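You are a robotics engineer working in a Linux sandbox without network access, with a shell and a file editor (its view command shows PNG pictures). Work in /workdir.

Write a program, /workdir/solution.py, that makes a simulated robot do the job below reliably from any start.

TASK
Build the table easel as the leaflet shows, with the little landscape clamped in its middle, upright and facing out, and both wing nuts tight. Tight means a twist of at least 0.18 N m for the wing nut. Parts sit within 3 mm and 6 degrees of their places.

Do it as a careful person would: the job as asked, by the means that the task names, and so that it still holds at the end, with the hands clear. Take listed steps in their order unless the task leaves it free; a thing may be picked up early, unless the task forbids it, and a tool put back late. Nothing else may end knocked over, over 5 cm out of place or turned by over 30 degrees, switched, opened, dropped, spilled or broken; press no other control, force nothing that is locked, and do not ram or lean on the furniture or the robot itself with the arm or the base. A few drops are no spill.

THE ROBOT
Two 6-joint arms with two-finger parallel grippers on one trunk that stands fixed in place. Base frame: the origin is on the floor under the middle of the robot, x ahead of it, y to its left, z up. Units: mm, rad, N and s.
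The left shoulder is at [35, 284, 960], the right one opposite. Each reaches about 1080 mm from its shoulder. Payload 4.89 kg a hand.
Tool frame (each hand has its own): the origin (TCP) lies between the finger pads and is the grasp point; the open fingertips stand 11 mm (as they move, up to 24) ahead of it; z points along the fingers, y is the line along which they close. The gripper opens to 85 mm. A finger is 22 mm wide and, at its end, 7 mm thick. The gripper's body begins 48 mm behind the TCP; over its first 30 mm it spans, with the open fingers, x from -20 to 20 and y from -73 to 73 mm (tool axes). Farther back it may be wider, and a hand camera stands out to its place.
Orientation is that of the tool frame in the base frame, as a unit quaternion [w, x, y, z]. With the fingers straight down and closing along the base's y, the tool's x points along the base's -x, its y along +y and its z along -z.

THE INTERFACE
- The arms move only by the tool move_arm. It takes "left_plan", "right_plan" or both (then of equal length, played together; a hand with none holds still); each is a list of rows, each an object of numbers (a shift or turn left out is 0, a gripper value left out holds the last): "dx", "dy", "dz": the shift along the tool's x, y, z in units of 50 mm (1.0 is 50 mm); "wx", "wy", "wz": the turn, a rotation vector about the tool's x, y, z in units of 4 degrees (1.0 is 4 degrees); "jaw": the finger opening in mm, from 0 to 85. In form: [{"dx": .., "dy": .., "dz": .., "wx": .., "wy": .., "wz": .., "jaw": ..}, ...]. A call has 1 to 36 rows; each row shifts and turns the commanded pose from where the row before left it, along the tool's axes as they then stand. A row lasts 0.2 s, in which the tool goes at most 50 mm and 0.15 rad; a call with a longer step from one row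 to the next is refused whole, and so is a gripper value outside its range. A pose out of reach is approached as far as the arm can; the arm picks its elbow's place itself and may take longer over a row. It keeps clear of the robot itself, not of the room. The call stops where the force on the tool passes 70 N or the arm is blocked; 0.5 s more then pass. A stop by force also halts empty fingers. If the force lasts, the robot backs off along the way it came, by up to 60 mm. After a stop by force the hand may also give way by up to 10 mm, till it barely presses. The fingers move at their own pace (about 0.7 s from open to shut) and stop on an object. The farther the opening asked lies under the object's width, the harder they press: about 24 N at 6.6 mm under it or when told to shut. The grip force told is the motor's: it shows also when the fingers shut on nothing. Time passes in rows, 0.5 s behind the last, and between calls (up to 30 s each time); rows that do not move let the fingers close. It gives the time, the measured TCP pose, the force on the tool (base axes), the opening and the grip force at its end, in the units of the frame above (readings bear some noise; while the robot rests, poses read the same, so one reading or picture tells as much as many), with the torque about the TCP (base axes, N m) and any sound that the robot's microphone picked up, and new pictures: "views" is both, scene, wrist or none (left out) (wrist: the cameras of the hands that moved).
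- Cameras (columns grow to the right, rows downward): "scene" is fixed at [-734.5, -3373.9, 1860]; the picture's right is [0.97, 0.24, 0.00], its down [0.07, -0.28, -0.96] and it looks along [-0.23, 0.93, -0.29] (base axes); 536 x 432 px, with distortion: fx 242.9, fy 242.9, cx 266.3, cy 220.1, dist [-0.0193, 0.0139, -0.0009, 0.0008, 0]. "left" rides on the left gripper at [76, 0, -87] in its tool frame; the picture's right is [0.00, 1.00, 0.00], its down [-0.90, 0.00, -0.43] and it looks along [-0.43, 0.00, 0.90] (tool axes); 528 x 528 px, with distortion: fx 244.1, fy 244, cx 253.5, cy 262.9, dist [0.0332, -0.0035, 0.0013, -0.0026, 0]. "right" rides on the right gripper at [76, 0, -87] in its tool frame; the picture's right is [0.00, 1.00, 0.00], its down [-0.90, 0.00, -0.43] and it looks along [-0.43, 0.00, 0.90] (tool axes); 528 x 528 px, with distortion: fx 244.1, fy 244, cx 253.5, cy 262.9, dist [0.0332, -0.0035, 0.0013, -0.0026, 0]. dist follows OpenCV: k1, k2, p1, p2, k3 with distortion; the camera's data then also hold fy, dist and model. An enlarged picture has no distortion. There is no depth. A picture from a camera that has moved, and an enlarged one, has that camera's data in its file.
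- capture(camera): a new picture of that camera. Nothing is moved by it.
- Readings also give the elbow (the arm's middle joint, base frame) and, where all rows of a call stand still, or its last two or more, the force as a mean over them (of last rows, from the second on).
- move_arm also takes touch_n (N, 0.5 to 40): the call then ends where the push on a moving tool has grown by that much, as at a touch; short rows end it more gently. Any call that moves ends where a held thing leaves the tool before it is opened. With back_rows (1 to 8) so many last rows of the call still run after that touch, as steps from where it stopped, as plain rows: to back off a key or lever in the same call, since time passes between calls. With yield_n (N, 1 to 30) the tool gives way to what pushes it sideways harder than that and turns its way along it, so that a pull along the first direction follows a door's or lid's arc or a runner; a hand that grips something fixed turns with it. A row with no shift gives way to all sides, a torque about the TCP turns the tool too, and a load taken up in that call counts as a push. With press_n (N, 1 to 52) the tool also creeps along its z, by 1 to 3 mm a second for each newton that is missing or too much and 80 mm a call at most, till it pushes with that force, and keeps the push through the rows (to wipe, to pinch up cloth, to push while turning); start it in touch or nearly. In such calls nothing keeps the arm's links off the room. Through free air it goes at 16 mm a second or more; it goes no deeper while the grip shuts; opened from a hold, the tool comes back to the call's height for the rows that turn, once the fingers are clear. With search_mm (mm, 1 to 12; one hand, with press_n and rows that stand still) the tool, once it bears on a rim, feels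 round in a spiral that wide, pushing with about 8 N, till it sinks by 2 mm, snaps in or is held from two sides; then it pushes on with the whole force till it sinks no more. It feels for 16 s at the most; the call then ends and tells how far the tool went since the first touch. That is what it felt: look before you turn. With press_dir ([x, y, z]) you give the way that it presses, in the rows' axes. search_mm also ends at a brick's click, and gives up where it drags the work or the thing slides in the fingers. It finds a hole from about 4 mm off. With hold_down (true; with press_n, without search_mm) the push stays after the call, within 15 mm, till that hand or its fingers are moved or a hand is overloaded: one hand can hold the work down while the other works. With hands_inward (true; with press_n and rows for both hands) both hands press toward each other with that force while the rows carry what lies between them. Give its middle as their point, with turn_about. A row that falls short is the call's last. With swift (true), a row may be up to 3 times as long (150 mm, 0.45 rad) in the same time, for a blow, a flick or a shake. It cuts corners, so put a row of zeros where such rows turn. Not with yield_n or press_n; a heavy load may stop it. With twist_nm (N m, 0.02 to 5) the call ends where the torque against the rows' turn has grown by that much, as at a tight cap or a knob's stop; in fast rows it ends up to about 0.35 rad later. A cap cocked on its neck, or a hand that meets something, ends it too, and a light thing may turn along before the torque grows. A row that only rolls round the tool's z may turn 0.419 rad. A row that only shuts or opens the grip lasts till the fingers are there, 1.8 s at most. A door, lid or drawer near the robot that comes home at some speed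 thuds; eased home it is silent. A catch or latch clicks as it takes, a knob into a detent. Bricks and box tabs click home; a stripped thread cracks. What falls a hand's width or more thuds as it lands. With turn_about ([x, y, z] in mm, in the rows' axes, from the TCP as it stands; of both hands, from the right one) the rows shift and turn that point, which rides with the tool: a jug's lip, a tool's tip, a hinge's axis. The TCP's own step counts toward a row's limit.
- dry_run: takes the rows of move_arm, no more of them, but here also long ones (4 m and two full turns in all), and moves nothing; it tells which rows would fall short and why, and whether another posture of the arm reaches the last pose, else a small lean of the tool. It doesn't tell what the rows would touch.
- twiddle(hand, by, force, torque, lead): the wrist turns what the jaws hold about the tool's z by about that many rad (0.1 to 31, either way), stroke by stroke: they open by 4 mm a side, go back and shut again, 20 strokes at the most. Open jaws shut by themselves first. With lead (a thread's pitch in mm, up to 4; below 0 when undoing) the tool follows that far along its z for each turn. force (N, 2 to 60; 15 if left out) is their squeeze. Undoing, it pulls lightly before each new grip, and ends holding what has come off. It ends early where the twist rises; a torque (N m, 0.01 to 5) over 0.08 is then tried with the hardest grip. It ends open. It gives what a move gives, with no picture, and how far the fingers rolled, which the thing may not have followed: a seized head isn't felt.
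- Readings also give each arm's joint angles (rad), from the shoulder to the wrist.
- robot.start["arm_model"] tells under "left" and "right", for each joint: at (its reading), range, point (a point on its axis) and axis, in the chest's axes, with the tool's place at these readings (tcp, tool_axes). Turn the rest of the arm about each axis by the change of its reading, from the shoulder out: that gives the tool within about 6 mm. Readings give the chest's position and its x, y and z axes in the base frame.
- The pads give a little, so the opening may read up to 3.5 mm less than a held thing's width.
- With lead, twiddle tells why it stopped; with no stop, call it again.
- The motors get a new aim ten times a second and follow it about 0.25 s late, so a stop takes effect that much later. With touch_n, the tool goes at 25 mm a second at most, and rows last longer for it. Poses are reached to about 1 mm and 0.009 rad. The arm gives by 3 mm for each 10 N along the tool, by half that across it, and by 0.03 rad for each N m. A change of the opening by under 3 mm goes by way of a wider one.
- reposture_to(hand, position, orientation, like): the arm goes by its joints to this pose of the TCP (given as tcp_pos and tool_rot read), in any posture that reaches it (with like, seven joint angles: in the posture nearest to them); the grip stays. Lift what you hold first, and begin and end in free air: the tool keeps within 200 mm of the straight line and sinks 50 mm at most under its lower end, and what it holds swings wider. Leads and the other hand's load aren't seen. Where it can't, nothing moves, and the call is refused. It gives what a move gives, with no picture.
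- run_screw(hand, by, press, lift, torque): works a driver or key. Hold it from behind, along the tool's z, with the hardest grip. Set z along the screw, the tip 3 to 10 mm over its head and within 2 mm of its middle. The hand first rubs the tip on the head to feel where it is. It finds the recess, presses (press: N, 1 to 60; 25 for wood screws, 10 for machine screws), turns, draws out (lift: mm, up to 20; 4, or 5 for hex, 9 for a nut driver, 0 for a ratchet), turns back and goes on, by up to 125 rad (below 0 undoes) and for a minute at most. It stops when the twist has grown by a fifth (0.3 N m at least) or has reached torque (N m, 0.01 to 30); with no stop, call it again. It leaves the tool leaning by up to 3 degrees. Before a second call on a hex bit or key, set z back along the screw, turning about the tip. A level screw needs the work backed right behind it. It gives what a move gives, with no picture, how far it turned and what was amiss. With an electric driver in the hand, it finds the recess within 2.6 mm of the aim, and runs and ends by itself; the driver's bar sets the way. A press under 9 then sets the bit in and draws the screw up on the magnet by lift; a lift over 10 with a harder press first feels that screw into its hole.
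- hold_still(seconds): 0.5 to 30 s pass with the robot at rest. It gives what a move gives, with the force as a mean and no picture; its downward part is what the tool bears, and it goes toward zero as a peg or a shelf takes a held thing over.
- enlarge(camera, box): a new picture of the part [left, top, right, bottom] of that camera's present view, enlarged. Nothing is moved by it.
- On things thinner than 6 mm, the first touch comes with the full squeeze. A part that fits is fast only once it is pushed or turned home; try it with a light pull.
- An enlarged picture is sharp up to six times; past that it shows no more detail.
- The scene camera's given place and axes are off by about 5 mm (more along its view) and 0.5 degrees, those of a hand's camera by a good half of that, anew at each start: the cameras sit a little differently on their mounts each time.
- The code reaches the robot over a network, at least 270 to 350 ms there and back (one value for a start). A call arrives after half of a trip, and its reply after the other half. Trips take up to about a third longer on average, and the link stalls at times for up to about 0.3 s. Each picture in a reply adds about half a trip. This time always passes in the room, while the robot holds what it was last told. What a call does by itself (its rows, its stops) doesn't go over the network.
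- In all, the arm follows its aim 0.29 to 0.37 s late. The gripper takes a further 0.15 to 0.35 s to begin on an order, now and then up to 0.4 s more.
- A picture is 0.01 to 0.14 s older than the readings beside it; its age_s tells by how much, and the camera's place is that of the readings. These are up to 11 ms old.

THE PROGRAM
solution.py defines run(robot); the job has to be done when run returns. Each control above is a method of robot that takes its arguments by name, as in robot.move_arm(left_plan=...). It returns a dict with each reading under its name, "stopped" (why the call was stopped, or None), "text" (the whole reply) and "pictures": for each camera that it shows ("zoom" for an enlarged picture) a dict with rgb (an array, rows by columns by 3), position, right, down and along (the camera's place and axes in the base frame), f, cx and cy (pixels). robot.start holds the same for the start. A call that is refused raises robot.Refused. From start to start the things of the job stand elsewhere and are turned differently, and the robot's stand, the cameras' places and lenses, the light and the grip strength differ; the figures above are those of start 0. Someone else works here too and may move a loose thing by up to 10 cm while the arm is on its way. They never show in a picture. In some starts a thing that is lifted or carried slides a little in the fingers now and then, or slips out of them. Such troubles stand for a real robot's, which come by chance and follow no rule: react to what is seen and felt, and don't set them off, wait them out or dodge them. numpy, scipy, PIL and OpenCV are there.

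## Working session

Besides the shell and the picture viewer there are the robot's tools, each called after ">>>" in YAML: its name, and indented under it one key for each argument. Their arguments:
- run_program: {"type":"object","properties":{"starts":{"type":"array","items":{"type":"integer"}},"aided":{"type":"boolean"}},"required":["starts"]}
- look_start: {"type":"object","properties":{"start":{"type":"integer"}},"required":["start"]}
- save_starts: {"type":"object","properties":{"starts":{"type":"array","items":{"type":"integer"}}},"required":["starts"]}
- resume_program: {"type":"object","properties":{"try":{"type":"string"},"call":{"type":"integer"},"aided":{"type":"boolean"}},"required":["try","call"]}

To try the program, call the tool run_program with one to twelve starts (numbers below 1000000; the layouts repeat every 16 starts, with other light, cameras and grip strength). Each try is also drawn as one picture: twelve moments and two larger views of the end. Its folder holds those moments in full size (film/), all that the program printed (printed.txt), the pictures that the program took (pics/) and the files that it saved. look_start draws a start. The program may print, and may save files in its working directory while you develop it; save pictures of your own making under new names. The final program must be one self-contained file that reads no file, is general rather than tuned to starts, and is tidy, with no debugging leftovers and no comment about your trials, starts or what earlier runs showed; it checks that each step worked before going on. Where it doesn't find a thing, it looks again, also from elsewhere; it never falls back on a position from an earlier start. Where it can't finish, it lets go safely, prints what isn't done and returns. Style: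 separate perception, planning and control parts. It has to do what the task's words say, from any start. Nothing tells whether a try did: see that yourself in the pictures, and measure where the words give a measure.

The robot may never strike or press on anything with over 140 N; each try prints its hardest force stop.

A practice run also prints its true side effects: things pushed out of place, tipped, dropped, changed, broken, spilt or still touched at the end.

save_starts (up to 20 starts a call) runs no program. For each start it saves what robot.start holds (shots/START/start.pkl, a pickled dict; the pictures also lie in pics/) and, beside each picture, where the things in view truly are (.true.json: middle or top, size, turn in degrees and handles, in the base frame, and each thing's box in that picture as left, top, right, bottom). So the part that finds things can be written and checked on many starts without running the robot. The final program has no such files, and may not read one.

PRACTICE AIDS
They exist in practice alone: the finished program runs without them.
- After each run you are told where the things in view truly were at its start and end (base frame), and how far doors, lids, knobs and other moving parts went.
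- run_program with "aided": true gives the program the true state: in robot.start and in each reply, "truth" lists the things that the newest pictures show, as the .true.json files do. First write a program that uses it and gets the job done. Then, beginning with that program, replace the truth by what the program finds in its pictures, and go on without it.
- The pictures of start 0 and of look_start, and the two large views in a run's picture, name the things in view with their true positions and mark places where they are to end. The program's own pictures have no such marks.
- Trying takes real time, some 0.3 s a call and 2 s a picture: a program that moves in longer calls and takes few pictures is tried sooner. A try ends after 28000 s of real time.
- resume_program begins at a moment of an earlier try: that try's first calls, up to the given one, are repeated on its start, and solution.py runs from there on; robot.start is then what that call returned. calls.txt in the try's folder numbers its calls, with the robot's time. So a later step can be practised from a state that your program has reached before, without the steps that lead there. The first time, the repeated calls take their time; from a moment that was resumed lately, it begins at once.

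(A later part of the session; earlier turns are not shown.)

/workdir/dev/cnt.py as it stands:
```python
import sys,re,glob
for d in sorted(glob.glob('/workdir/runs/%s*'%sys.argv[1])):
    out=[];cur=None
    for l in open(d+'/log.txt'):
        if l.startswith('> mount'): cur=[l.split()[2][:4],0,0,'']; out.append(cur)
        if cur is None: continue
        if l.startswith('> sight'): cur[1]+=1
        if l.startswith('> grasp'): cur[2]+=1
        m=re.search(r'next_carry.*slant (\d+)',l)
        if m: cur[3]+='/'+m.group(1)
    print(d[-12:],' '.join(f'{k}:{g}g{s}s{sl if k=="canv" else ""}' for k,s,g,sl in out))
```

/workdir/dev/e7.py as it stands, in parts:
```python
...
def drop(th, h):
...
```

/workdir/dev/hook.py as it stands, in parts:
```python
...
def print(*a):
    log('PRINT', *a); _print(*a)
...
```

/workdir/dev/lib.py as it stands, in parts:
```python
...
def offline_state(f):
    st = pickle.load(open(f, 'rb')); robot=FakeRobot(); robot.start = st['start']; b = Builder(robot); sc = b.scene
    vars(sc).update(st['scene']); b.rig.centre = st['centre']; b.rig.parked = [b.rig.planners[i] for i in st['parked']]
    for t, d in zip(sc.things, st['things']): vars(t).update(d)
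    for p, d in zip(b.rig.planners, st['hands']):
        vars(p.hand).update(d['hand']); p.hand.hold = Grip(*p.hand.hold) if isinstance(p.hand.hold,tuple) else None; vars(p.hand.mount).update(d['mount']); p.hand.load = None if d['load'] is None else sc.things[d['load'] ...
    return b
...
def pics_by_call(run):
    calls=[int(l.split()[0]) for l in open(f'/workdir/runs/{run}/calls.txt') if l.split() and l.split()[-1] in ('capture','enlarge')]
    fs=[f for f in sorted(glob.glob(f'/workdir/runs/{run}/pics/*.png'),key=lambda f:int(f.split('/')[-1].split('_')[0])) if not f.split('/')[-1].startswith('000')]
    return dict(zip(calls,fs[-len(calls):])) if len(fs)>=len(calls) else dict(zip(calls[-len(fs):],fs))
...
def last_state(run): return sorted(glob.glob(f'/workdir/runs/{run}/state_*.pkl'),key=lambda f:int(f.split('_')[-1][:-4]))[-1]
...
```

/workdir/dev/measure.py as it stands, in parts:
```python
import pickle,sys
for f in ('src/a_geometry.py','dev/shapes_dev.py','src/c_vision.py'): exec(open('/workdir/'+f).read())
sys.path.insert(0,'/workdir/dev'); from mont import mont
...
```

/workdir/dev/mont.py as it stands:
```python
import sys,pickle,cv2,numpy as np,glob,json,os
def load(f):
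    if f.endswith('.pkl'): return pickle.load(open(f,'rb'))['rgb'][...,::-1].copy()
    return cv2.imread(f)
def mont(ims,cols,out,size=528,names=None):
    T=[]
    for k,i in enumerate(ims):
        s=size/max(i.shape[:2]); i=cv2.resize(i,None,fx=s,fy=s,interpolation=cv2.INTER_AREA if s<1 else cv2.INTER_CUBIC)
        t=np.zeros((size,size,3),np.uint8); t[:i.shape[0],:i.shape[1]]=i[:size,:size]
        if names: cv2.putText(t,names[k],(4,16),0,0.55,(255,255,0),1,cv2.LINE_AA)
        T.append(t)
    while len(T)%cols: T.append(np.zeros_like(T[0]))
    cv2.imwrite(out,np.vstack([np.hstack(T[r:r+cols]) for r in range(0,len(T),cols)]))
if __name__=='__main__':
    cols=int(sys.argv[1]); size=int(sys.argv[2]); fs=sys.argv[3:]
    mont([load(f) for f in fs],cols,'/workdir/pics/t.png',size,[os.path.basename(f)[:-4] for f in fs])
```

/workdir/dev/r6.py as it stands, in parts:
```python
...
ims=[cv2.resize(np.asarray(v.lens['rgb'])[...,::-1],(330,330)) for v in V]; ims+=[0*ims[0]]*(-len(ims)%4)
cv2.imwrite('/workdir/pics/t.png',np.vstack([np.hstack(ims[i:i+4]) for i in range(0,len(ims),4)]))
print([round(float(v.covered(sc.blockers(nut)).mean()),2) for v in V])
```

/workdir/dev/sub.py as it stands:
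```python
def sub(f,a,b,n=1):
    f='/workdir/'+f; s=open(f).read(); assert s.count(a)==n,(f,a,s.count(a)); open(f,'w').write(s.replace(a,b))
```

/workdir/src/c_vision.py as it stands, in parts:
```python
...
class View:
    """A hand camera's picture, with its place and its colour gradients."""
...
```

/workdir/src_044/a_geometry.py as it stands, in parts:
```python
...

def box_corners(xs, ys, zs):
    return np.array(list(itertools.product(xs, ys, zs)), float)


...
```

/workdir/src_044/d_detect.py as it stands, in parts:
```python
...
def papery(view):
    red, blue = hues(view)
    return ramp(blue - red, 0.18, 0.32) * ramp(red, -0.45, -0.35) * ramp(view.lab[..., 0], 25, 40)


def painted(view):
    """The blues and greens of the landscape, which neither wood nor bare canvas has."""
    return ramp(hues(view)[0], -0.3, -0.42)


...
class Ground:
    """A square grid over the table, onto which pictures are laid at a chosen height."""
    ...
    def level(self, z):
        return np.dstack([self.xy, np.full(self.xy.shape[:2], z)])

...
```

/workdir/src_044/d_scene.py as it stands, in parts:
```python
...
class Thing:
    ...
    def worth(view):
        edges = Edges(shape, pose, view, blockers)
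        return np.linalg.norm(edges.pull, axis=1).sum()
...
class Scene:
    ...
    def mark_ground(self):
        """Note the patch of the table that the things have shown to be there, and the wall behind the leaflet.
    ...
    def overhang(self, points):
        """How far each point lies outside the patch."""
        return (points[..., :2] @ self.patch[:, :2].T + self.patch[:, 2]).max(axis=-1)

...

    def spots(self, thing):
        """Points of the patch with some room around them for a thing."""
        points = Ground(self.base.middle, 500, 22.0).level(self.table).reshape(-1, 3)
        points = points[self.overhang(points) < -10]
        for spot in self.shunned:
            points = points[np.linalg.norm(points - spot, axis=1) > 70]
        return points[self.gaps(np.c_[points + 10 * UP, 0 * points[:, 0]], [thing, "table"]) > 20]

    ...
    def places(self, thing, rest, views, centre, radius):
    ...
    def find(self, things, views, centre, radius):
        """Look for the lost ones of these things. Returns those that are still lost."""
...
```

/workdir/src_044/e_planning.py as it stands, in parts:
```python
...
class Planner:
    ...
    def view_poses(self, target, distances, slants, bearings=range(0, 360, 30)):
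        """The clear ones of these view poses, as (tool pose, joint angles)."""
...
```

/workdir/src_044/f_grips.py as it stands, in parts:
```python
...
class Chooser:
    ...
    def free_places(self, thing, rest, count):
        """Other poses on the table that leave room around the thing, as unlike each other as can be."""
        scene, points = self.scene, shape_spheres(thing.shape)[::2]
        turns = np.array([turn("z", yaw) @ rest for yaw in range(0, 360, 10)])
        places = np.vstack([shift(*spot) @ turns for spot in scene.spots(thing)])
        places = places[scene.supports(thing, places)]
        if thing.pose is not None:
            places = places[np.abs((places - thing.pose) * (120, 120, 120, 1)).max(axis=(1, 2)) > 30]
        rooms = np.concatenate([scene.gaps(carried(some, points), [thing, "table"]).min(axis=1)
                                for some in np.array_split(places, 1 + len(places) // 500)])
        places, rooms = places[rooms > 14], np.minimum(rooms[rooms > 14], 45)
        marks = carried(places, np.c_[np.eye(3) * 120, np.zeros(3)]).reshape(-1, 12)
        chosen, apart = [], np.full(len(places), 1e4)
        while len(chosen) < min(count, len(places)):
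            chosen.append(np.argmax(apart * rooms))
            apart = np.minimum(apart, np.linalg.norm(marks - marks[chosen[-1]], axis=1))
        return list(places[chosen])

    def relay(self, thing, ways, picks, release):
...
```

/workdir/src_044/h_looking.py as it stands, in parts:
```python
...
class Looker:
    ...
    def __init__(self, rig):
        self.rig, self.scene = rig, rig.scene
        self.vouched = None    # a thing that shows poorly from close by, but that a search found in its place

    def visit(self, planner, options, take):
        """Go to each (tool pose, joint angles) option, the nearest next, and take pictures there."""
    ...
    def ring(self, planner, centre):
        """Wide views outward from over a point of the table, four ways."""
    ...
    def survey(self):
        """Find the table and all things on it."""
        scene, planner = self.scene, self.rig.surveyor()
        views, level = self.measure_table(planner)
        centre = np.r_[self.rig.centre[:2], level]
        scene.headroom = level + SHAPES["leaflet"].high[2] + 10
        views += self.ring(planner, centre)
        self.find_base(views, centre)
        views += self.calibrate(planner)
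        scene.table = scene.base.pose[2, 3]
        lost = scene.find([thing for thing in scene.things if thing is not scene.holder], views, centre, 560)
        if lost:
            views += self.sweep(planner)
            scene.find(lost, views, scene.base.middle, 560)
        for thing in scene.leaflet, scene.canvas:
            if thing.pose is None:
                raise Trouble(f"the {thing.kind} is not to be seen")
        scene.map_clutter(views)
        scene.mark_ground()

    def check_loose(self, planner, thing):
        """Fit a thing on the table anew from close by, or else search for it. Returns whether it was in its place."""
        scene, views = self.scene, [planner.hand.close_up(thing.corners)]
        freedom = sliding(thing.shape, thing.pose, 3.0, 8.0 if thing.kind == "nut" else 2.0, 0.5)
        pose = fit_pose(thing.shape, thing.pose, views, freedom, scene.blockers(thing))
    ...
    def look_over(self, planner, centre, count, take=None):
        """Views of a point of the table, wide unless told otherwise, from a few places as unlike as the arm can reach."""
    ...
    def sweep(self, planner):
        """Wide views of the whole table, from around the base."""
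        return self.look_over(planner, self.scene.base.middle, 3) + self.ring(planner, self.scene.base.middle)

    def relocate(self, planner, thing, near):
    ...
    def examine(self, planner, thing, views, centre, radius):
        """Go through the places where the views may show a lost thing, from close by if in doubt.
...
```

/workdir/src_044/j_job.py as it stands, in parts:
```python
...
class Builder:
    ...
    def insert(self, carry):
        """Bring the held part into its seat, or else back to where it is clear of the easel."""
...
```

```bash
cd /workdir/dev; export OMP_NUM_THREADS=1; cat > pv.py <<'EOF'
from lib import *
run=sys.argv[1]; P=pics_by_call(run); cols,size=int(sys.argv[2]),int(sys.argv[3]); ims=[]
for n in sys.argv[4:]:
    c=cv2.resize(cv2.imread(P[int(n)]),(size,size),interpolation=cv2.INTER_AREA); cv2.putText(c,n,(3,14),0,.5,(0,0,255),1); ims.append(c)
ims+=[0*ims[0]]*(-len(ims)%cols)
cv2.imwrite('/workdir/pics/t.png',np.vstack([np.hstack(ims[i:i+cols]) for i in range(0,len(ims),cols)]))
EOF
python3 pv.py 044_start1012 3 420 116 123 131 166 230 237; sed -n '124,140p' ../runs/044_start1012/calls.txt | tr '\n' ';'
```

```text
124 341.0 s move_arm;125 344.0 s move_arm;126 345.8 s move_arm;127 347.8 s move_arm;128 356.6 s move_arm;129 361.4 s move_arm;130 361.8 s capture;131 362.3 s enlarge;132 364.6 s move_arm;133 369.6 s move_arm;134 371.5 s move_arm;135 373.0 s hold_still;136 375.4 s move_arm;137 375.8 s capture;138 376.3 s enlarge;139 378.6 s move_arm;140 382.0 s move_arm;
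```

View /workdir/pics/t.png

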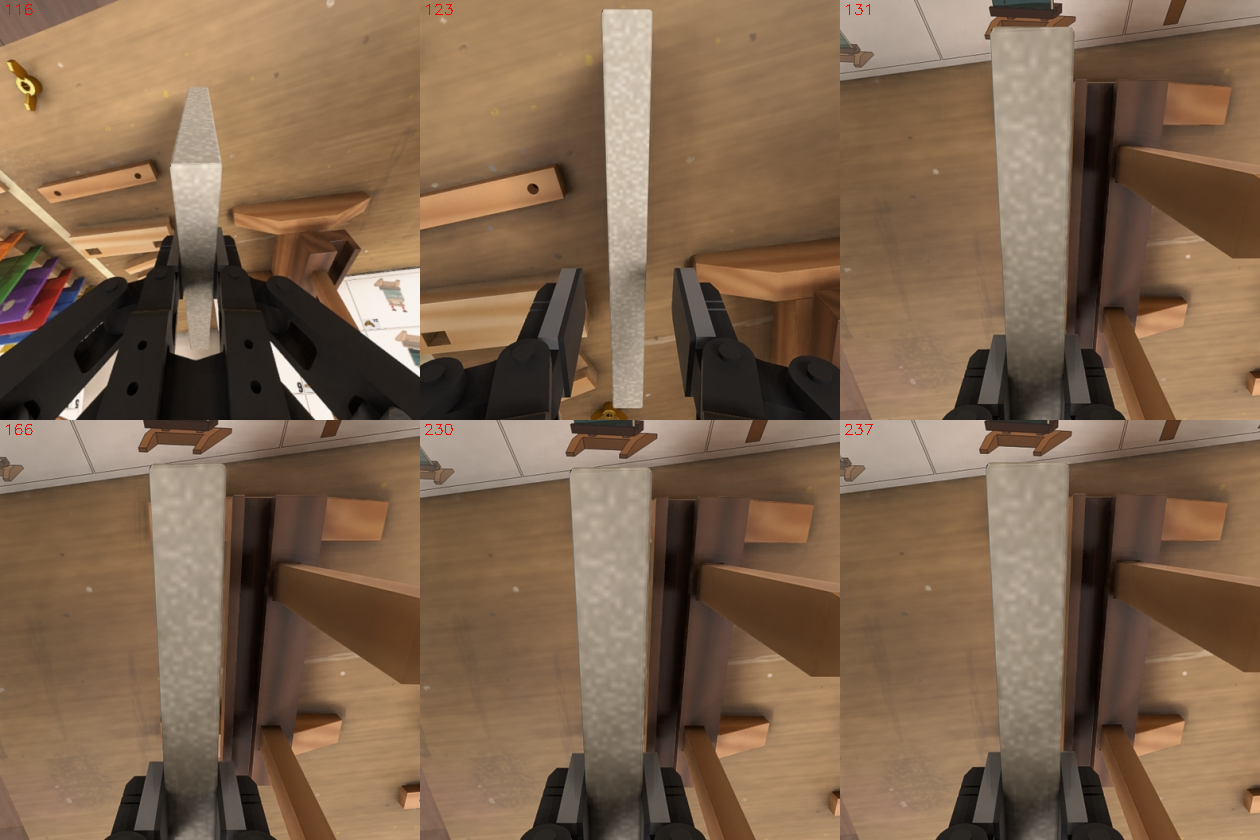

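```bash
cd /workdir/dev; export OMP_NUM_THREADS=1; cat > /tmp/ed.py <<'EOF'
import sys; sys.path.insert(0,'/workdir/dev')
from sub import sub
sub('src/d_scene.py', '''    def spots(self, thing):
        """Points of the patch with some room around them for a thing."""
        points = Ground(self.base.middle, 500, 22.0).level(self.table).reshape(-1, 3)
        points = points[self.overhang(points) < -10]
''', '''    def patch_points(self):
        points = Ground(self.base.middle, 500, 22.0).level(self.table).reshape(-1, 3)
        return points[self.overhang(points) < -10]

    def spots(self, thing):
        """Points of the patch with some room around them for a thing."""
        points = self.patch_points()
''')
sub('src/a_geometry.py', '''def box_corners(''', '''def spread_out(points, count, worth=1.0):
    """The indices of some points that lie far apart, with a bias toward those of more worth."""
    chosen, apart = [], np.full(len(points), 1e4)
    while len(chosen) < min(count, len(points)):
        chosen.append(np.argmax(apart * worth))
        apart = np.minimum(apart, np.linalg.norm(points - points[chosen[-1]], axis=1))
    return chosen


def box_corners(''')
sub('src/f_grips.py', '''        chosen, apart = [], np.full(len(places), 1e4)
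        while len(chosen) < min(count, len(places)):
            chosen.append(np.argmax(apart * rooms))
            apart = np.minimum(apart, np.linalg.norm(marks - marks[chosen[-1]], axis=1))
        return list(places[chosen])
''', '''        return list(places[spread_out(marks, count, rooms)])
''')
sub('src/h_looking.py', '''        """Wide views of the whole table, from around the base."""
        return self.look_over(planner, self.scene.base.middle, 3) + self.ring(planner, self.scene.base.middle)
''', '''        """Wide views all over the table, from other sides each time."""
        points = self.random.permutation(self.scene.patch_points())
        options = [planner.view_poses(point, (430, 520), (10, 25)) for point in points[spread_out(points, 8)]]
        return self.visit(planner, [some[self.random.integers(len(some))] for some in options if some], planner.hand.picture)
''')
sub('src/h_looking.py', '''        self.rig, self.scene = rig, rig.scene
''', '''        self.rig, self.scene = rig, rig.scene
        self.random = np.random.default_rng(0)
''')
sub('src/h_looking.py', '''            views += self.sweep(planner)
            scene.find(lost, views, scene.base.middle, 560)
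''', '''            views += self.look_over(planner, scene.base.middle, 3) + self.ring(planner, scene.base.middle)
            lost = scene.find(lost, views, scene.base.middle, 560)
''')
sub('src/h_looking.py', '''        scene.mark_ground()

''', '''        scene.mark_ground()
        for thing in lost:
            if self.examine(planner, thing, views, scene.base.middle, 560):
                scene.mark_ground()

''')
EOF
python3 /tmp/ed.py; cd ..; ./mk.sh '{"keep":1}'; python3 dev/smoke.py
```

```text
the left arm was short of its aim
stub
Not done: upright not mounted; upright not mounted; ledge not mounted; canvas not mounted; clamp not mounted; rail not mounted; nut not mounted; nut not mounted
calls 3 cpu 1 real 0
```

>>> run_program:
  starts: [1005,1008,1012,1014,148,164,180,153,157,169]
  aided: true

```text
start 1005: the program ran to its end; ended at 935 s after 344 calls; force stops 0; side effects: none; picture: runs/045_start1005/film.png
truly, at the start (base frame, mm): easel base middle [707.0, 46.0, 741.0], turned 32.0 degrees; easel upright middle [560.0, 125.0, 727.0], turned -43.0 degrees; easel upright middle [445.0, 139.0, 727.0], turned -46.0 degrees; dark easel ledge middle [582.0, -123.0, 735.0], turned -41.0 degrees; little landscape middle [942.0, -66.0, 791.0], turned -33.0 degrees; pale easel clamp middle [825.0, -163.0, 732.0], turned -46.0 degrees; head rail middle [745.0, -244.0, 727.0], turned -49.0 degrees; wing nut middle [704.0, -284.0, 729.0], turned -158.0 degrees; wing nut middle [750.0, -368.0, 729.0], turned -27.0 degrees; brass thumb nut middle [829.0, -349.0, 735.0], turned -45.0 degrees; brass thumb nut middle [866.0, -387.0, 735.0], turned -45.0 degrees; fittings board middle [885.0, -406.0, 728.0], turned -45.0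 degrees; fibre washer middle [903.0, -424.0, 739.0], turned -45.0 degrees; orange oil study middle [965.0, -348.0, 776.0], turned -45.0 degrees; leaflet middle [875.0, 243.0, 853.0], turned -40.0 degrees; fibre washer middle [938.0, -459.0, 739.0], turned -45.0 degrees
truly, at the end (base frame, mm): easel base middle [710.0, 45.0, 741.0], turned 31.0 degrees; easel upright middle [663.0, 17.0, 859.0], turned 31.0 degrees; easel upright middle [757.0, 74.0, 859.0], turned 31.0 degrees; dark easel ledge middle [706.0, 53.0, 797.0], turned -149.0 degrees; little landscape middle [700.0, 63.0, 863.0], turned -149.0 degrees; pale easel clamp middle [705.0, 55.0, 933.0], turned -149.0 degrees; head rail middle [710.0, 46.0, 978.0], turned 31.0 degrees; wing nut middle [757.0, 74.0, 994.0], turned -92.0 degrees; wing nut middle [663.0, 17.0, 994.0], turned 148.0 degrees
the rail slipped out of the fingers
the rail slipped out of the fingers
the rail slipped out of the fingers
the nut slipped out of the fingers
The easel is built.
calls 344 cpu 71 real 669

start 1008: the program ran to its end; ended at 794 s after 294 calls; force stops 0; side effects: none; picture: runs/045_start1008/film.png
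truly, at the start (base frame, mm): easel base middle [694.0, 40.0, 741.0], turned -40.0 degrees; easel upright middle [537.0, 112.0, 727.0], turned -49.0 degrees; easel upright middle [448.0, 138.0, 727.0], turned -44.0 degrees; dark easel ledge middle [562.0, -71.0, 735.0], turned -30.0 degrees; little landscape middle [897.0, -72.0, 791.0], turned -56.0 degrees; pale easel clamp middle [802.0, -156.0, 732.0], turned -43.0 degrees; head rail middle [703.0, -225.0, 727.0], turned -51.0 degrees; wing nut middle [898.0, -264.0, 729.0], turned 57.0 degrees; wing nut middle [902.0, -197.0, 729.0], turned 46.0 degrees; brass thumb nut middle [829.0, -349.0, 735.0], turned -45.0 degrees; leaflet middle [886.0, 231.0, 853.0], turned -47.0 degrees; brass thumb nut middle [866.0, -387.0, 735.0], turned -45.0 degrees; fittings board middle [885.0, -406.0, 728.0], turned -45.0 degrees; fibre washer middle [903.0, -424.0, 739.0], turned -45.0 degrees; orange oil study middle [965.0, -348.0, 776.0], turned -45.0 degrees; green oil study middle [990.0, -322.0, 776.0], turned -45.0 degrees
truly, at the end (base frame, mm): easel base middle [695.0, 39.0, 741.0], turned -40.0 degrees; easel upright middle [653.0, 74.0, 859.0], turned -40.0 degrees; easel upright middle [736.0, 3.0, 859.0], turned -40.0 degrees; dark easel ledge middle [689.0, 32.0, 797.0], turned -40.0 degrees; little landscape middle [681.0, 24.0, 863.0], turned -40.0 degrees; pale easel clamp middle [688.0, 31.0, 933.0], turned -40.0 degrees; head rail middle [694.0, 39.0, 978.0], turned 140.0 degrees; wing nut middle [736.0, 3.0, 994.0], turned -37.0 degrees; wing nut middle [653.0, 74.0, 994.0], turned -44.0 degrees
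The easel is built.
calls 294 cpu 50 real 582

start 1012: the program ran to its end; ended at 920 s after 366 calls; force stops 0; side effects: none; picture: runs/045_start1012/film.png
truly, at the start (base frame, mm): easel base middle [745.0, 93.0, 741.0], turned -142.0 degrees; easel upright middle [511.0, 83.0, 727.0], turned -46.0 degrees; easel upright middle [499.0, 175.0, 727.0], turned -43.0 degrees; dark easel ledge middle [643.0, -38.0, 735.0], turned -44.0 degrees; little landscape middle [899.0, -91.0, 791.0], turned -32.0 degrees; pale easel clamp middle [845.0, -157.0, 732.0], turned -51.0 degrees; head rail middle [761.0, -217.0, 727.0], turned -47.0 degrees; wing nut middle [912.0, -10.0, 729.0], turned 118.0 degrees; wing nut middle [685.0, -292.0, 729.0], turned 22.0 degrees; leaflet middle [868.0, 288.0, 853.0], turned -45.0 degrees; brass thumb nut middle [829.0, -349.0, 735.0], turned -45.0 degrees
truly, at the end (base frame, mm): easel base middle [742.0, 96.0, 741.0], turned -143.0 degrees; easel upright middle [785.0, 130.0, 859.0], turned -143.0 degrees; easel upright middle [698.0, 63.0, 859.0], turned -143.0 degrees; dark easel ledge middle [736.0, 103.0, 797.0], turned -143.0 degrees; little landscape middle [730.0, 113.0, 862.0], turned -143.0 degrees; pale easel clamp middle [735.0, 105.0, 932.0], turned -143.0 degrees; head rail middle [741.0, 98.0, 978.0], turned 38.0 degrees; wing nut middle [784.0, 130.0, 994.0], turned -132.0 degrees; wing nut middle [698.0, 64.0, 994.0], turned 159.0 degrees
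the upright slipped out of the fingers
the canvas slipped out of the fingers
The easel is built.
calls 366 cpu 62 real 689

start 1014: the program ran to its end; ended at 832 s after 300 calls; force stops 0; side effects: none; picture: runs/045_start1014/film.png
truly, at the start (base frame, mm): easel base middle [700.0, 43.0, 741.0], turned -49.0 degrees; easel upright middle [522.0, 101.0, 727.0], turned -47.0 degrees; easel upright middle [511.0, 196.0, 727.0], turned -50.0 degrees; dark easel ledge middle [570.0, -55.0, 735.0], turned -52.0 degrees; little landscape middle [909.0, -76.0, 791.0], turned -26.0 degrees; pale easel clamp middle [791.0, -173.0, 732.0], turned -44.0 degrees; head rail middle [719.0, -233.0, 727.0], turned 144.0 degrees; wing nut middle [563.0, -169.0, 729.0], turned 2.0 degrees; wing nut middle [867.0, -304.0, 729.0], turned -24.0 degrees; leaflet middle [905.0, 209.0, 853.0], turned -57.0 degrees; brass thumb nut middle [829.0, -349.0, 735.0], turned -45.0 degrees
truly, at the end (base frame, mm): easel base middle [699.0, 44.0, 741.0], turned -48.0 degrees; easel upright middle [662.0, 84.0, 859.0], turned -48.0 degrees; easel upright middle [736.0, 3.0, 859.0], turned 132.0 degrees; dark easel ledge middle [693.0, 38.0, 797.0], turned -48.0 degrees; little landscape middle [683.0, 32.0, 863.0], turned -48.0 degrees; pale easel clamp middle [691.0, 37.0, 933.0], turned -48.0 degrees; head rail middle [698.0, 43.0, 978.0], turned -48.0 degrees; wing nut middle [735.0, 3.0, 994.0], turned 133.0 degrees; wing nut middle [662.0, 84.0, 994.0], turned -58.0 degrees
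The easel is built.
calls 300 cpu 54 real 623

start 148: the program ran to its end; ended at 842 s after 309 calls; force stops 0; side effects: none; picture: runs/045_start148/film.png
truly, at the start (base frame, mm): easel base middle [745.0, 93.0, 741.0], turned -142.0 degrees; easel upright middle [511.0, 83.0, 727.0], turned -46.0 degrees; easel upright middle [499.0, 175.0, 727.0], turned -43.0 degrees; dark easel ledge middle [643.0, -38.0, 735.0], turned -44.0 degrees; little landscape middle [899.0, -90.0, 791.0], turned -32.0 degrees; pale easel clamp middle [845.0, -157.0, 732.0], turned -51.0 degrees; head rail middle [761.0, -217.0, 727.0], turned -47.0 degrees; wing nut middle [685.0, -292.0, 729.0], turned 22.0 degrees; leaflet middle [868.0, 289.0, 853.0], turned -45.0 degrees; brass thumb nut middle [829.0, -349.0, 735.0], turned -45.0 degrees; brass thumb nut middle [866.0, -386.0, 735.0], turned -45.0 degrees
truly, at the end (base frame, mm): easel base middle [743.0, 94.0, 741.0], turned -142.0 degrees; easel upright middle [699.0, 61.0, 859.0], turned -142.0 degrees; easel upright middle [786.0, 129.0, 859.0], turned -142.0 degrees; dark easel ledge middle [737.0, 101.0, 797.0], turned -142.0 degrees; little landscape middle [730.0, 110.0, 863.0], turned -142.0 degrees; pale easel clamp middle [736.0, 103.0, 933.0], turned -142.0 degrees; head rail middle [741.0, 95.0, 978.0], turned 38.0 degrees; wing nut middle [785.0, 129.0, 994.0], turned -85.0 degrees; wing nut middle [699.0, 62.0, 994.0], turned 159.0 degrees
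The easel is built.
calls 309 cpu 63 real 614

start 164: the program ran to its end; ended at 896 s after 344 calls; force stops 0; side effects: none; picture: runs/045_start164/film.png
truly, at the start (base frame, mm): easel base middle [745.0, 93.0, 741.0], turned -142.0 degrees; easel upright middle [511.0, 83.0, 727.0], turned -46.0 degrees; easel upright middle [499.0, 175.0, 727.0], turned -43.0 degrees; dark easel ledge middle [643.0, -38.0, 735.0], turned -44.0 degrees; little landscape middle [899.0, -90.0, 791.0], turned -32.0 degrees; pale easel clamp middle [845.0, -157.0, 732.0], turned -51.0 degrees; head rail middle [761.0, -217.0, 727.0], turned -47.0 degrees; wing nut middle [685.0, -292.0, 729.0], turned 22.0 degrees; brass thumb nut middle [829.0, -349.0, 735.0], turned -45.0 degrees; brass thumb nut middle [866.0, -386.0, 735.0], turned -45.0 degrees; fittings board middle [885.0, -406.0, 728.0], turned -45.0 degrees; fibre washer middle [903.0, -423.0, 739.0], turned -45.0 degrees; leaflet middle [868.0, 289.0, 853.0], turned -45.0 degrees; orange oil study middle [965.0, -348.0, 776.0], turned -45.0 degrees; green oil study middle [990.0, -322.0, 776.0], turned -45.0 degrees; fibre washer middle [939.0, -459.0, 739.0], turned -45.0 degrees
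truly, at the end (base frame, mm): easel base middle [744.0, 94.0, 741.0], turned -142.0 degrees; easel upright middle [701.0, 60.0, 859.0], turned -142.0 degrees; easel upright middle [787.0, 128.0, 859.0], turned -142.0 degrees; dark easel ledge middle [739.0, 101.0, 797.0], turned -142.0 degrees; little landscape middle [732.0, 110.0, 863.0], turned -142.0 degrees; pale easel clamp middle [737.0, 102.0, 933.0], turned -142.0 degrees; head rail middle [744.0, 93.0, 978.0], turned 38.0 degrees; wing nut middle [787.0, 128.0, 994.0], turned -73.0 degrees; wing nut middle [701.0, 60.0, 994.0], turned -82.0 degrees
the clamp slipped out of the fingers
The easel is built.
calls 344 cpu 69 real 685

start 180: the program ran to its end; ended at 863 s after 326 calls; force stops 0; side effects: none; picture: runs/045_start180/film.png
truly, at the start (base frame, mm): easel base middle [745.0, 93.0, 741.0], turned -142.0 degrees; easel upright middle [511.0, 83.0, 727.0], turned -46.0 degrees; easel upright middle [499.0, 175.0, 727.0], turned -43.0 degrees; dark easel ledge middle [643.0, -38.0, 735.0], turned -44.0 degrees; little landscape middle [899.0, -91.0, 791.0], turned -32.0 degrees; pale easel clamp middle [845.0, -157.0, 732.0], turned -51.0 degrees; head rail middle [761.0, -217.0, 727.0], turned -47.0 degrees; wing nut middle [912.0, -10.0, 729.0], turned 118.0 degrees; wing nut middle [685.0, -292.0, 729.0], turned 22.0 degrees; brass thumb nut middle [829.0, -349.0, 735.0], turned -45.0 degrees; brass thumb nut middle [866.0, -387.0, 735.0], turned -45.0 degrees; fibre washer middle [903.0, -424.0, 739.0], turned -45.0 degrees; fittings board middle [885.0, -406.0, 728.0], turned -45.0 degrees; leaflet middle [868.0, 288.0, 853.0], turned -45.0 degrees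; orange oil study middle [965.0, -348.0, 776.0], turned -45.0 degrees
truly, at the end (base frame, mm): easel base middle [742.0, 91.0, 741.0], turned -143.0 degrees; easel upright middle [698.0, 58.0, 859.0], turned -143.0 degrees; easel upright middle [785.0, 124.0, 859.0], turned -143.0 degrees; dark easel ledge middle [737.0, 98.0, 797.0], turned -143.0 degrees; little landscape middle [730.0, 108.0, 863.0], turned -143.0 degrees; pale easel clamp middle [735.0, 100.0, 933.0], turned -143.0 degrees; head rail middle [741.0, 91.0, 978.0], turned 38.0 degrees; wing nut middle [785.0, 124.0, 994.0], turned -72.0 degrees; wing nut middle [698.0, 58.0, 994.0], turned 154.0 degrees
The easel is built.
calls 326 cpu 52 real 614

start 153: the program ran to its end; ended at 740 s after 274 calls; force stops 0; side effects: none; picture: runs/045_start153/film.png
truly, at the start (base frame, mm): easel base middle [682.0, 34.0, 741.0], turned 31.0 degrees; easel upright middle [520.0, 90.0, 727.0], turned -42.0 degrees; easel upright middle [493.0, 147.0, 727.0], turned -44.0 degrees; dark easel ledge middle [545.0, -105.0, 735.0], turned -42.0 degrees; little landscape middle [934.0, -91.0, 791.0], turned -39.0 degrees; pale easel clamp middle [860.0, -176.0, 732.0], turned 126.0 degrees; head rail middle [780.0, -218.0, 727.0], turned -47.0 degrees; wing nut middle [719.0, -319.0, 729.0], turned -54.0 degrees; wing nut middle [652.0, -208.0, 729.0], turned 111.0 degrees; brass thumb nut middle [829.0, -349.0, 735.0], turned -45.0 degrees; brass thumb nut middle [866.0, -386.0, 735.0], turned -45.0 degrees; fittings board middle [885.0, -406.0, 728.0], turned -45.0 degrees; fibre washer middle [903.0, -423.0, 739.0], turned -45.0 degrees; orange oil study middle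 [965.0, -348.0, 776.0], turned -45.0 degrees; fibre washer middle [939.0, -459.0, 739.0], turned -45.0 degrees; green oil study middle [990.0, -322.0, 776.0], turned -45.0 degrees
truly, at the end (base frame, mm): easel base middle [682.0, 32.0, 741.0], turned 29.0 degrees; easel upright middle [730.0, 58.0, 859.0], turned 29.0 degrees; easel upright middle [634.0, 6.0, 859.0], turned 29.0 degrees; dark easel ledge middle [678.0, 40.0, 797.0], turned -151.0 degrees; little landscape middle [672.0, 49.0, 863.0], turned -151.0 degrees; pale easel clamp middle [677.0, 41.0, 933.0], turned -151.0 degrees; head rail middle [682.0, 32.0, 978.0], turned 29.0 degrees; wing nut middle [634.0, 6.0, 994.0], turned -138.0 degrees; wing nut middle [730.0, 58.0, 994.0], turned -30.0 degrees
The easel is built.
calls 274 cpu 46 real 564

start 157: the program ran to its end; ended at 786 s after 294 calls; force stops 0; side effects: none; picture: runs/045_start157/film.png
truly, at the start (base frame, mm): easel base middle [706.0, 46.0, 741.0], turned 32.0 degrees; easel upright middle [560.0, 125.0, 727.0], turned -43.0 degrees; easel upright middle [445.0, 139.0, 727.0], turned -46.0 degrees; dark easel ledge middle [582.0, -123.0, 735.0], turned -41.0 degrees; little landscape middle [942.0, -65.0, 791.0], turned -33.0 degrees; pale easel clamp middle [825.0, -162.0, 732.0], turned -46.0 degrees; head rail middle [745.0, -244.0, 727.0], turned -49.0 degrees; wing nut middle [704.0, -284.0, 729.0], turned -158.0 degrees; wing nut middle [751.0, -368.0, 729.0], turned -27.0 degrees; leaflet middle [875.0, 244.0, 853.0], turned -40.0 degrees; brass thumb nut middle [829.0, -349.0, 735.0], turned -45.0 degrees
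truly, at the end (base frame, mm): easel base middle [705.0, 42.0, 741.0], turned 31.0 degrees; easel upright middle [658.0, 14.0, 859.0], turned 31.0 degrees; easel upright middle [751.0, 71.0, 859.0], turned 31.0 degrees; dark easel ledge middle [700.0, 49.0, 797.0], turned -149.0 degrees; little landscape middle [694.0, 59.0, 862.0], turned -149.0 degrees; pale easel clamp middle [699.0, 52.0, 933.0], turned -149.0 degrees; head rail middle [704.0, 44.0, 978.0], turned 31.0 degrees; wing nut middle [751.0, 71.0, 994.0], turned -104.0 degrees; wing nut middle [658.0, 15.0, 994.0], turned 151.0 degrees
the upright slipped out of the fingers
The easel is built.
calls 294 cpu 56 real 597

start 169: the program ran to its end; ended at 822 s after 300 calls; force stops 0; side effects: none; picture: runs/045_start169/film.png
truly, at the start (base frame, mm): easel base middle [682.0, 34.0, 741.0], turned 31.0 degrees; easel upright middle [520.0, 90.0, 727.0], turned -42.0 degrees; easel upright middle [493.0, 146.0, 727.0], turned -44.0 degrees; dark easel ledge middle [545.0, -105.0, 735.0], turned -42.0 degrees; little landscape middle [934.0, -92.0, 791.0], turned -40.0 degrees; pale easel clamp middle [860.0, -176.0, 732.0], turned 126.0 degrees; head rail middle [780.0, -218.0, 727.0], turned -47.0 degrees; wing nut middle [719.0, -320.0, 729.0], turned -54.0 degrees; wing nut middle [652.0, -208.0, 729.0], turned 111.0 degrees; brass thumb nut middle [829.0, -349.0, 735.0], turned -45.0 degrees; leaflet middle [874.0, 175.0, 853.0], turned -45.0 degrees; brass thumb nut middle [866.0, -387.0, 735.0], turned -45.0 degrees; fittings board middle [885.0, -406.0, 728.0], turned -45.0 degrees; fibre washer middle [903.0, -424.0, 739.0], turned -45.0 degrees; orange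 oil study middle [965.0, -348.0, 776.0], turned -45.0 degrees; fibre washer middle [938.0, -459.0, 739.0], turned -45.0 degrees
truly, at the end (base frame, mm): easel base middle [682.0, 33.0, 741.0], turned 31.0 degrees; easel upright middle [729.0, 61.0, 859.0], turned 31.0 degrees; easel upright middle [635.0, 5.0, 859.0], turned 31.0 degrees; dark easel ledge middle [677.0, 40.0, 797.0], turned -149.0 degrees; little landscape middle [671.0, 50.0, 863.0], turned -149.0 degrees; pale easel clamp middle [676.0, 42.0, 933.0], turned -149.0 degrees; head rail middle [682.0, 33.0, 978.0], turned 30.0 degrees; wing nut middle [635.0, 5.0, 994.0], turned 153.0 degrees
The easel is built.
calls 300 cpu 61 real 588
```

```bash
cd /workdir; python3 dev/cnt.py 045; awk '/mount canvas/,/mount clamp/' runs/045_start1012/log.txt | grep -E 'sight|fit (canvas|base|ledge)|PRINT|truth land' | grep -v 'agree 0.[0-2]' | cut -c1-140 | tail -32
```

```text
45_start1005 upri:1g1s upri:1g1s ledg:1g1s canv:2g1s/30/0 clam:1g1s rail:4g1s nut:1g1s nut:2g1s
45_start1008 upri:1g1s upri:1g1s ledg:1g1s canv:2g1s/15 clam:1g1s rail:1g1s nut:2g1s nut:2g1s
45_start1012 upri:1g1s upri:2g1s ledg:1g1s canv:2g5s/15/0 clam:1g1s rail:1g2s nut:1g1s nut:2g1s
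45_start1014 upri:1g1s upri:1g1s ledg:1g1s canv:1g1s/15 clam:1g1s rail:1g1s nut:1g1s nut:2g1s
045_start148 upri:1g1s upri:1g1s ledg:1g1s canv:2g1s/0/15/0 clam:1g1s rail:1g1s nut:1g1s nut:2g1s
045_start153 upri:1g1s upri:1g1s ledg:1g1s canv:2g1s/30/0 clam:1g1s rail:1g1s nut:1g1s nut:1g1s
045_start157 upri:2g1s upri:1g1s ledg:1g1s canv:2g1s/30/0/0 clam:1g1s rail:1g1s nut:1g1s nut:1g1s
045_start164 upri:1g1s upri:1g1s ledg:1g1s canv:1g2s/0 clam:2g1s rail:1g1s nut:1g1s nut:2g1s
045_start169 upri:1g1s upri:1g1s ledg:1g1s canv:2g1s/30/0 clam:1g1s rail:1g1s nut:1g1s nut:1g1s
045_start180 upri:1g1s upri:1g1s ledg:1g1s canv:1g1s/0 clam:1g1s rail:1g1s nut:1g1s nut:2g1s
    fit canvas moved [1.8 8.9 0.  0.  0.  2. ] agree 0.42 vs truth [-14.2   2.8  21. ] yaw -6.5 tilt 0.0/0
    fit canvas moved [ 1.7  3.7  0.   0.   0.  -0.8] agree 0.30 vs truth [ -6.5 101.6  21. ] yaw 0.7 tilt 0.0/0
    fit canvas moved [-1.8 -8.9  0.   0.   0.   2. ] agree 0.42 vs truth [-14.2   2.8  21. ] yaw -6.5 tilt 0.0/0
    fit canvas moved [-1.   0.  -0.1  0.   0.  -0.1] agree 0.57 vs truth [-1.   1.7  1. ] yaw -0.3 tilt 0.0/0
> sight
    fit canvas moved [ 2.6  0.5 -0.9 -0.  -1.   0. ] agree 0.84 vs truth [-1.3  1.6  3.1] yaw 0.1 tilt 0.7/0
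    fit canvas moved [ 0.7  0.5 -2.5 -0.  -0.1  0. ] agree 0.82 vs truth [-0.6  2.2  1.4] yaw 0.1 tilt 0.4/0
    fit base moved [ 0.1 -0.1  0.1  0.   0.   0. ] agree 0.90 vs truth [-0.6  1.8  1.4] yaw -0.0 tilt 0.0/0
    fit ledge moved [ 0.  -0.1  0.   0.2  0.1 -0. ] agree 0.76 vs truth [-0.1  1.3  1.1] yaw -0.2 tilt 0.7/1
> sight
    fit canvas moved [ 0.2 -0.1  0.  -0.  -0.   0. ] agree 0.83 vs truth [-0.2  2.6  0.6] yaw -0.2 tilt 0.6/1
    fit base moved [-0.2 -0.6  0.1  0.   0.   0.2] agree 0.87 vs truth [-0.8  2.4  1.5] yaw 0.2 tilt 0.0/0
    fit ledge moved [-0.1 -0.2  0.  -0.3  0.1 -0.1] agree 0.82 vs truth [-0.3  2.   1.2] yaw -0.1 tilt 0.4/0
> sight
    fit canvas moved [ 0.2 -0.  -0.2 -0.  -0.1  0. ] agree 0.83 vs truth [-0.3  2.4  0.6] yaw 0.2 tilt 0.3/1
    fit base moved [ 0.1  0.5  0.1  0.   0.  -0.2] agree 0.91 vs truth [-0.6  1.9  1.5] yaw 0.0 tilt 0.0/0
    fit ledge moved [-0.  -0.1  0.   0.3  0.   0.1] agree 0.76 vs truth [-0.1  1.7  1.3] yaw -0.1 tilt 0.6/2
> sight
    fit canvas moved [ 0.  0. -0. -0. -0.  0.] agree 0.86 vs truth [-0.6  1.7  0.9] yaw -0.2 tilt 0.5/1
    fit base moved [ 0.4 -0.5  0.1  0.   0.   0.3] agree 0.81 vs truth [-1.2  2.1  1.6] yaw 0.3 tilt 0.0/0
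    fit base moved [ 0.5 -0.5  0.1  0.   0.   0.4] agree 0.80 vs truth [-1.3  2.1  1.6] yaw 0.4 tilt 0.0/0
    fit ledge moved [-0.2  0.9  0.1 -0.2  0.  -0.3] agree 0.78 vs truth [-0.1  2.2  1.5] yaw -0.1 tilt 0.5/1
> sight
    fit canvas moved [ 2.5  0.1 -0.9 -0.  -0.9  0. ] agree 0.89 vs truth [-1.2  0.5  3.5] yaw 0.1 tilt 0.8/0
    fit canvas moved [ 1.1 -0.  -3.2 -0.  -0.3  0. ] agree 0.89 vs truth [-0.6  1.1  1.2] yaw 0.1 tilt 0.2/0
    fit base moved [-0.3  0.2  0.   0.   0.  -0.3] agree 0.90 vs truth [-0.8  2.1  1.6] yaw 0.1 tilt 0.0/0
    fit ledge moved [ 0.1 -0.2  0.   0.2 -0.   0.2] agree 0.77 vs truth [0.  2.3 1.5] yaw -0.1 tilt 0.7/1
    fit base moved [-0.4 -0.  -0.   0.   0.  -0.1] agree 0.89 vs truth [-0.5  2.4  1.6] yaw -0.0 tilt 0.0/0
    fit canvas moved [ 0.1 -0.2  0.1  1.1 -0.1  0.1] agree 0.92 vs truth [-0.1  1.9  2. ] yaw -0.1 tilt 1.7/2
    fit canvas moved [ 0.2 -0.2  0.6  1.1 -0.1  0.1] agree 0.92 vs truth [-0.1  1.8  2.6] yaw -0.1 tilt 1.7/2
    fit canvas moved [ 0.1 -0.2  0.8  1.1 -0.1  0.1] agree 0.92 vs truth [-0.1  1.9  2.7] yaw -0.1 tilt 1.7/2
      truth landscape [729.0, 111.0, 862.0] yaw -141.0 tilt 2 foot 797.0
```

```bash
cd /workdir/dev; export OMP_NUM_THREADS=1; cat >> lib.py <<'EOF'
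def drops(pattern='043'):
    for f in sorted(glob.glob(f'/workdir/runs/{pattern}*/drop.pkl')):
        run=f.split('/')[-2]; d=pickle.load(open(f,'rb')); b=offline_state(last_state(run)); hand=b.rig.planners[d['side']=='right'].hand
        yield run,b,d,[View(l,hand.mount,d['opening']) for l in d['first']],[View(l,hand.mount,d['opening']) for l in d['more']]
def grid(ims,cols,size):
    ims=[cv2.resize(i,(size,size),interpolation=cv2.INTER_AREA) for i in ims]; ims+=[0*ims[0]]*(-len(ims)%cols)
    cv2.imwrite('/workdir/pics/t.png',np.vstack([np.hstack(ims[i:i+cols]) for i in range(0,len(ims),cols)]))
EOF
cat > s1.py <<'EOF'
from lib import *
ims=[]
for run,b,d,V,W in drops():
    if d['truth']['tilt']==0: continue
    for v in (V[0],W[1]):
        ims+= [np.asarray(v.lens['rgb'])[...,::-1].copy(), np.uint8(np.dstack([papery(v),painted(v),v.clear*0.3])*255)]
    print(run,d['truth'])
grid(ims,8,200)
EOF
python3 s1.py | cut -c1-330 | head -3; cat tip.py | head -70
```

```text
043_start131 {'name': 'little landscape', 'centre': [388.0, -535.0, 736.0], 'size': [180.0, 16.0, 130.0], 'yaw': -85.0, 'tilt': 97, 'foot_top_z': [720.0, 752.0]}
043_start135 {'name': 'little landscape', 'centre': [816.0, -101.0, 808.0], 'size': [180.0, 16.0, 130.0], 'yaw': -44.0, 'tilt': 5, 'foot_top_z': [735.0, 881.0]}
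043_start136 {'name': 'little landscape', 'centre': [641.0, -677.0, 746.0], 'size': [180.0, 16.0, 130.0], 'yaw': -88.0, 'tilt': 106, 'foot_top_z': [720.0, 772.0]}
def hinges(pose, table):
    """frames on the table at each edge of a flat canvas; y points away from the canvas"""
    mid = apply(pose, (0, 0, 65)); out = []
    for k in range(4):
        L = 129.5 if k % 2 == 0 else 179.4
        out.append((shift(mid[0], mid[1], table) @ turn('z', heading(pose) + 90 * k) @ shift(0, L / 2, 0), L, k))
    return out
def tipping(L, flip, off, tilt=0, s=76, low=3.0, rigid=65, phi=None):
    phi = phi or math.degrees(math.asin((16 - low) / s))
    contact = np.array([off, -L, low])
    t0 = shift(*contact) @ turn('x', phi) @ shift(0, s / 2, fingertip_reach(s)) @ turn('z', flip) @ POINTING_DOWN
    poses = [turn('x', -a) @ t0 for a in np.arange(0, rigid + 1, 5)]
    c = apply(turn('x', -rigid), contact)
    return poses + [shift(*(apply(turn('x', -a), contact) - c)) @ poses[-1] for a in np.arange(rigid + 5, 91, 5)]
def options(b, pose, **kw):
    sc = b.scene; out = []
    for (H, L, k), flip, off, pl in itertools.product(hinges(pose, sc.table), (0, 180), (0,), b.rig.planners):
        ps = [H @ p for p in tipping(L, flip, off, **kw)]
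        ps = [raised(ps[0], 45)] + ps + [raised(ps[-1], 60)]
        path = through(ps, 9.0, 4.0); q = pl.arm.trace(path)
        room = pl.clearance(q, hand_spheres(76), [sc.canvas, 'table'], other_aside=True).min() if len(q) else None
        out.append((b.chooser.path_cost(pl, ps, 76, [sc.canvas]), pl, H, L, k, flip, len(q), len(path), room))
    return sorted(out, key=first)
```

View /workdir/pics/t.png

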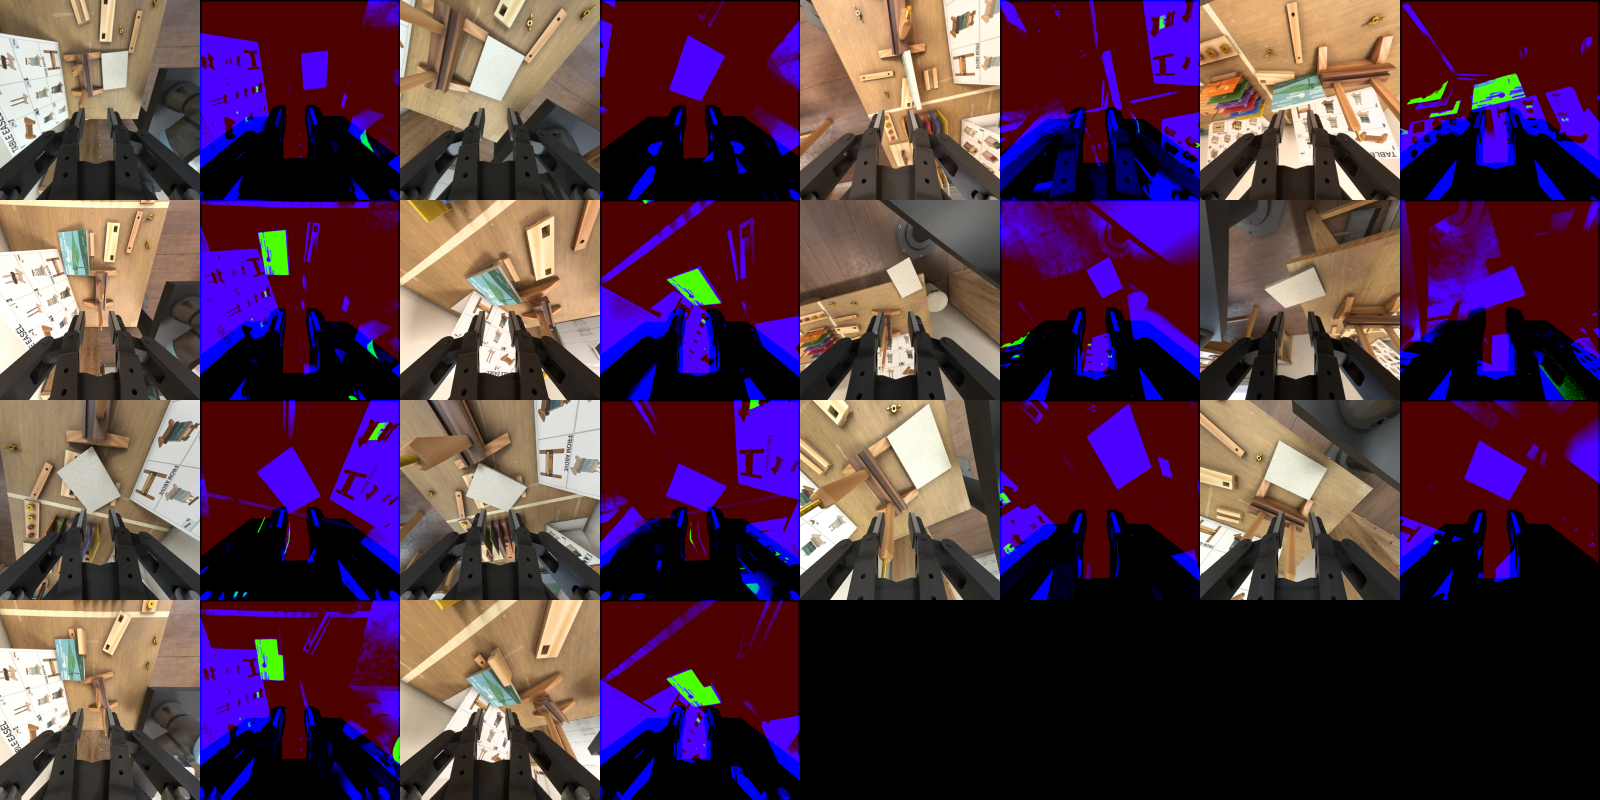

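```bash
cd /workdir/dev; cat e14.py; ls e1*.py; grep -l e14 ../runs/*/cfg* 2>/dev/null | head -2; for r in ../runs/03[6-9]*; do echo $r $(grep -c . $r/log.txt); done | tail -8
```

```text
G = dict(globals()); exec(open('/workdir/dev/tip.py').read(), G); tipping, options = G['tipping'], G['options']
sc = b.scene; th = sc.canvas
def truth(hand):
    hand.picture(); return [t for t in robot.truth if t['name'] == 'little landscape'][0]
def show(hand, tag):
    t = truth(hand); log('RESULT', tag, t['centre'], t['yaw'], t['tilt'], t['foot_top_z'], 'F', hand.force, 'gap', hand.opening); return t
t = truth(b.rig.planners[0].hand)
def prepare(S, t):
    th.pose = shift(*t['centre'][:2], sc.table) @ turn('z', t['yaw']) @ resting('canvas', turn('x', 90))
    ops = [o for o in options(b, th.pose, rigid=60, s=S) if o[0] < 1e9 and o[1].hand.calibrated]
    ops.sort(key=lambda o: o[0] + (o[3] > 150) * CFG.get('long', 5))
    _, pl, H, L, k, flip, *_ = ops[0]; hand = pl.hand
    b.rig.go(pl, raised(H @ tipping(L, flip, 0, s=S)[0], 45), S + 6)
    v = [hand.picture(), hand.close_up(th.corners)]
    th.pose = fit_pose(th.shape, th.pose, v, sliding(th.shape, th.pose, 2, 1, 0.5), sc.blockers(th))
    return pl, hand, G['hinges'](th.pose, sc.table)[k][0], L, flip
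for S, pre, pre1, jaw, push, rigid, cut in CFG['tries']:
    pl, hand, H, L, flip = prepare(S, t)
    ps = [H @ p for p in tipping(L, flip, 0, s=S, rigid=rigid)]
    hand.line(raised(ps[0], 6), 10.0); log('   left', hand.feel(raised(ps[0], -6), 3.0, 1.0))
    base = hand.aim @ inv(ps[0])
    ps = [shift(*(H[:3, 1] * push * min(i / 4, 1))) @ raised(base @ p, -np.interp(5 * i, (20, 90), (pre, pre1))) for i, p in enumerate(ps)]
    hand.line(ps[0], 2.0); hand.follow([hand.aim], jaw=jaw); show(hand, 'shut')
    marks = [0] + cut + [18]
    for i, j in zip(marks, marks[1:]):
        hand.follow(through(ps[i:j + 1], 14.0, 5.1)[1:]); t = show(hand, 'tau %d' % (5 * j))
        if t['tilt'] > 88: break
    hand.line(raised(hand.aim, 8), 2.0); hand.line(raised(hand.aim, 70), 10.0); t = show(hand, 'end')
    print(S, pre, jaw, L, t['tilt'], t['centre'])
    if t['tilt'] != 90 or t['centre'][2] > 740: break
e1.py
e10.py
e11.py
e12.py
e13.py
e14.py
e15.py
../runs/036_start128 177
../runs/036_start130 300
../runs/036_start133 188
../runs/036_start140 219
../runs/037_start140 35
../runs/038_start140 94
../runs/039_start140 25
```

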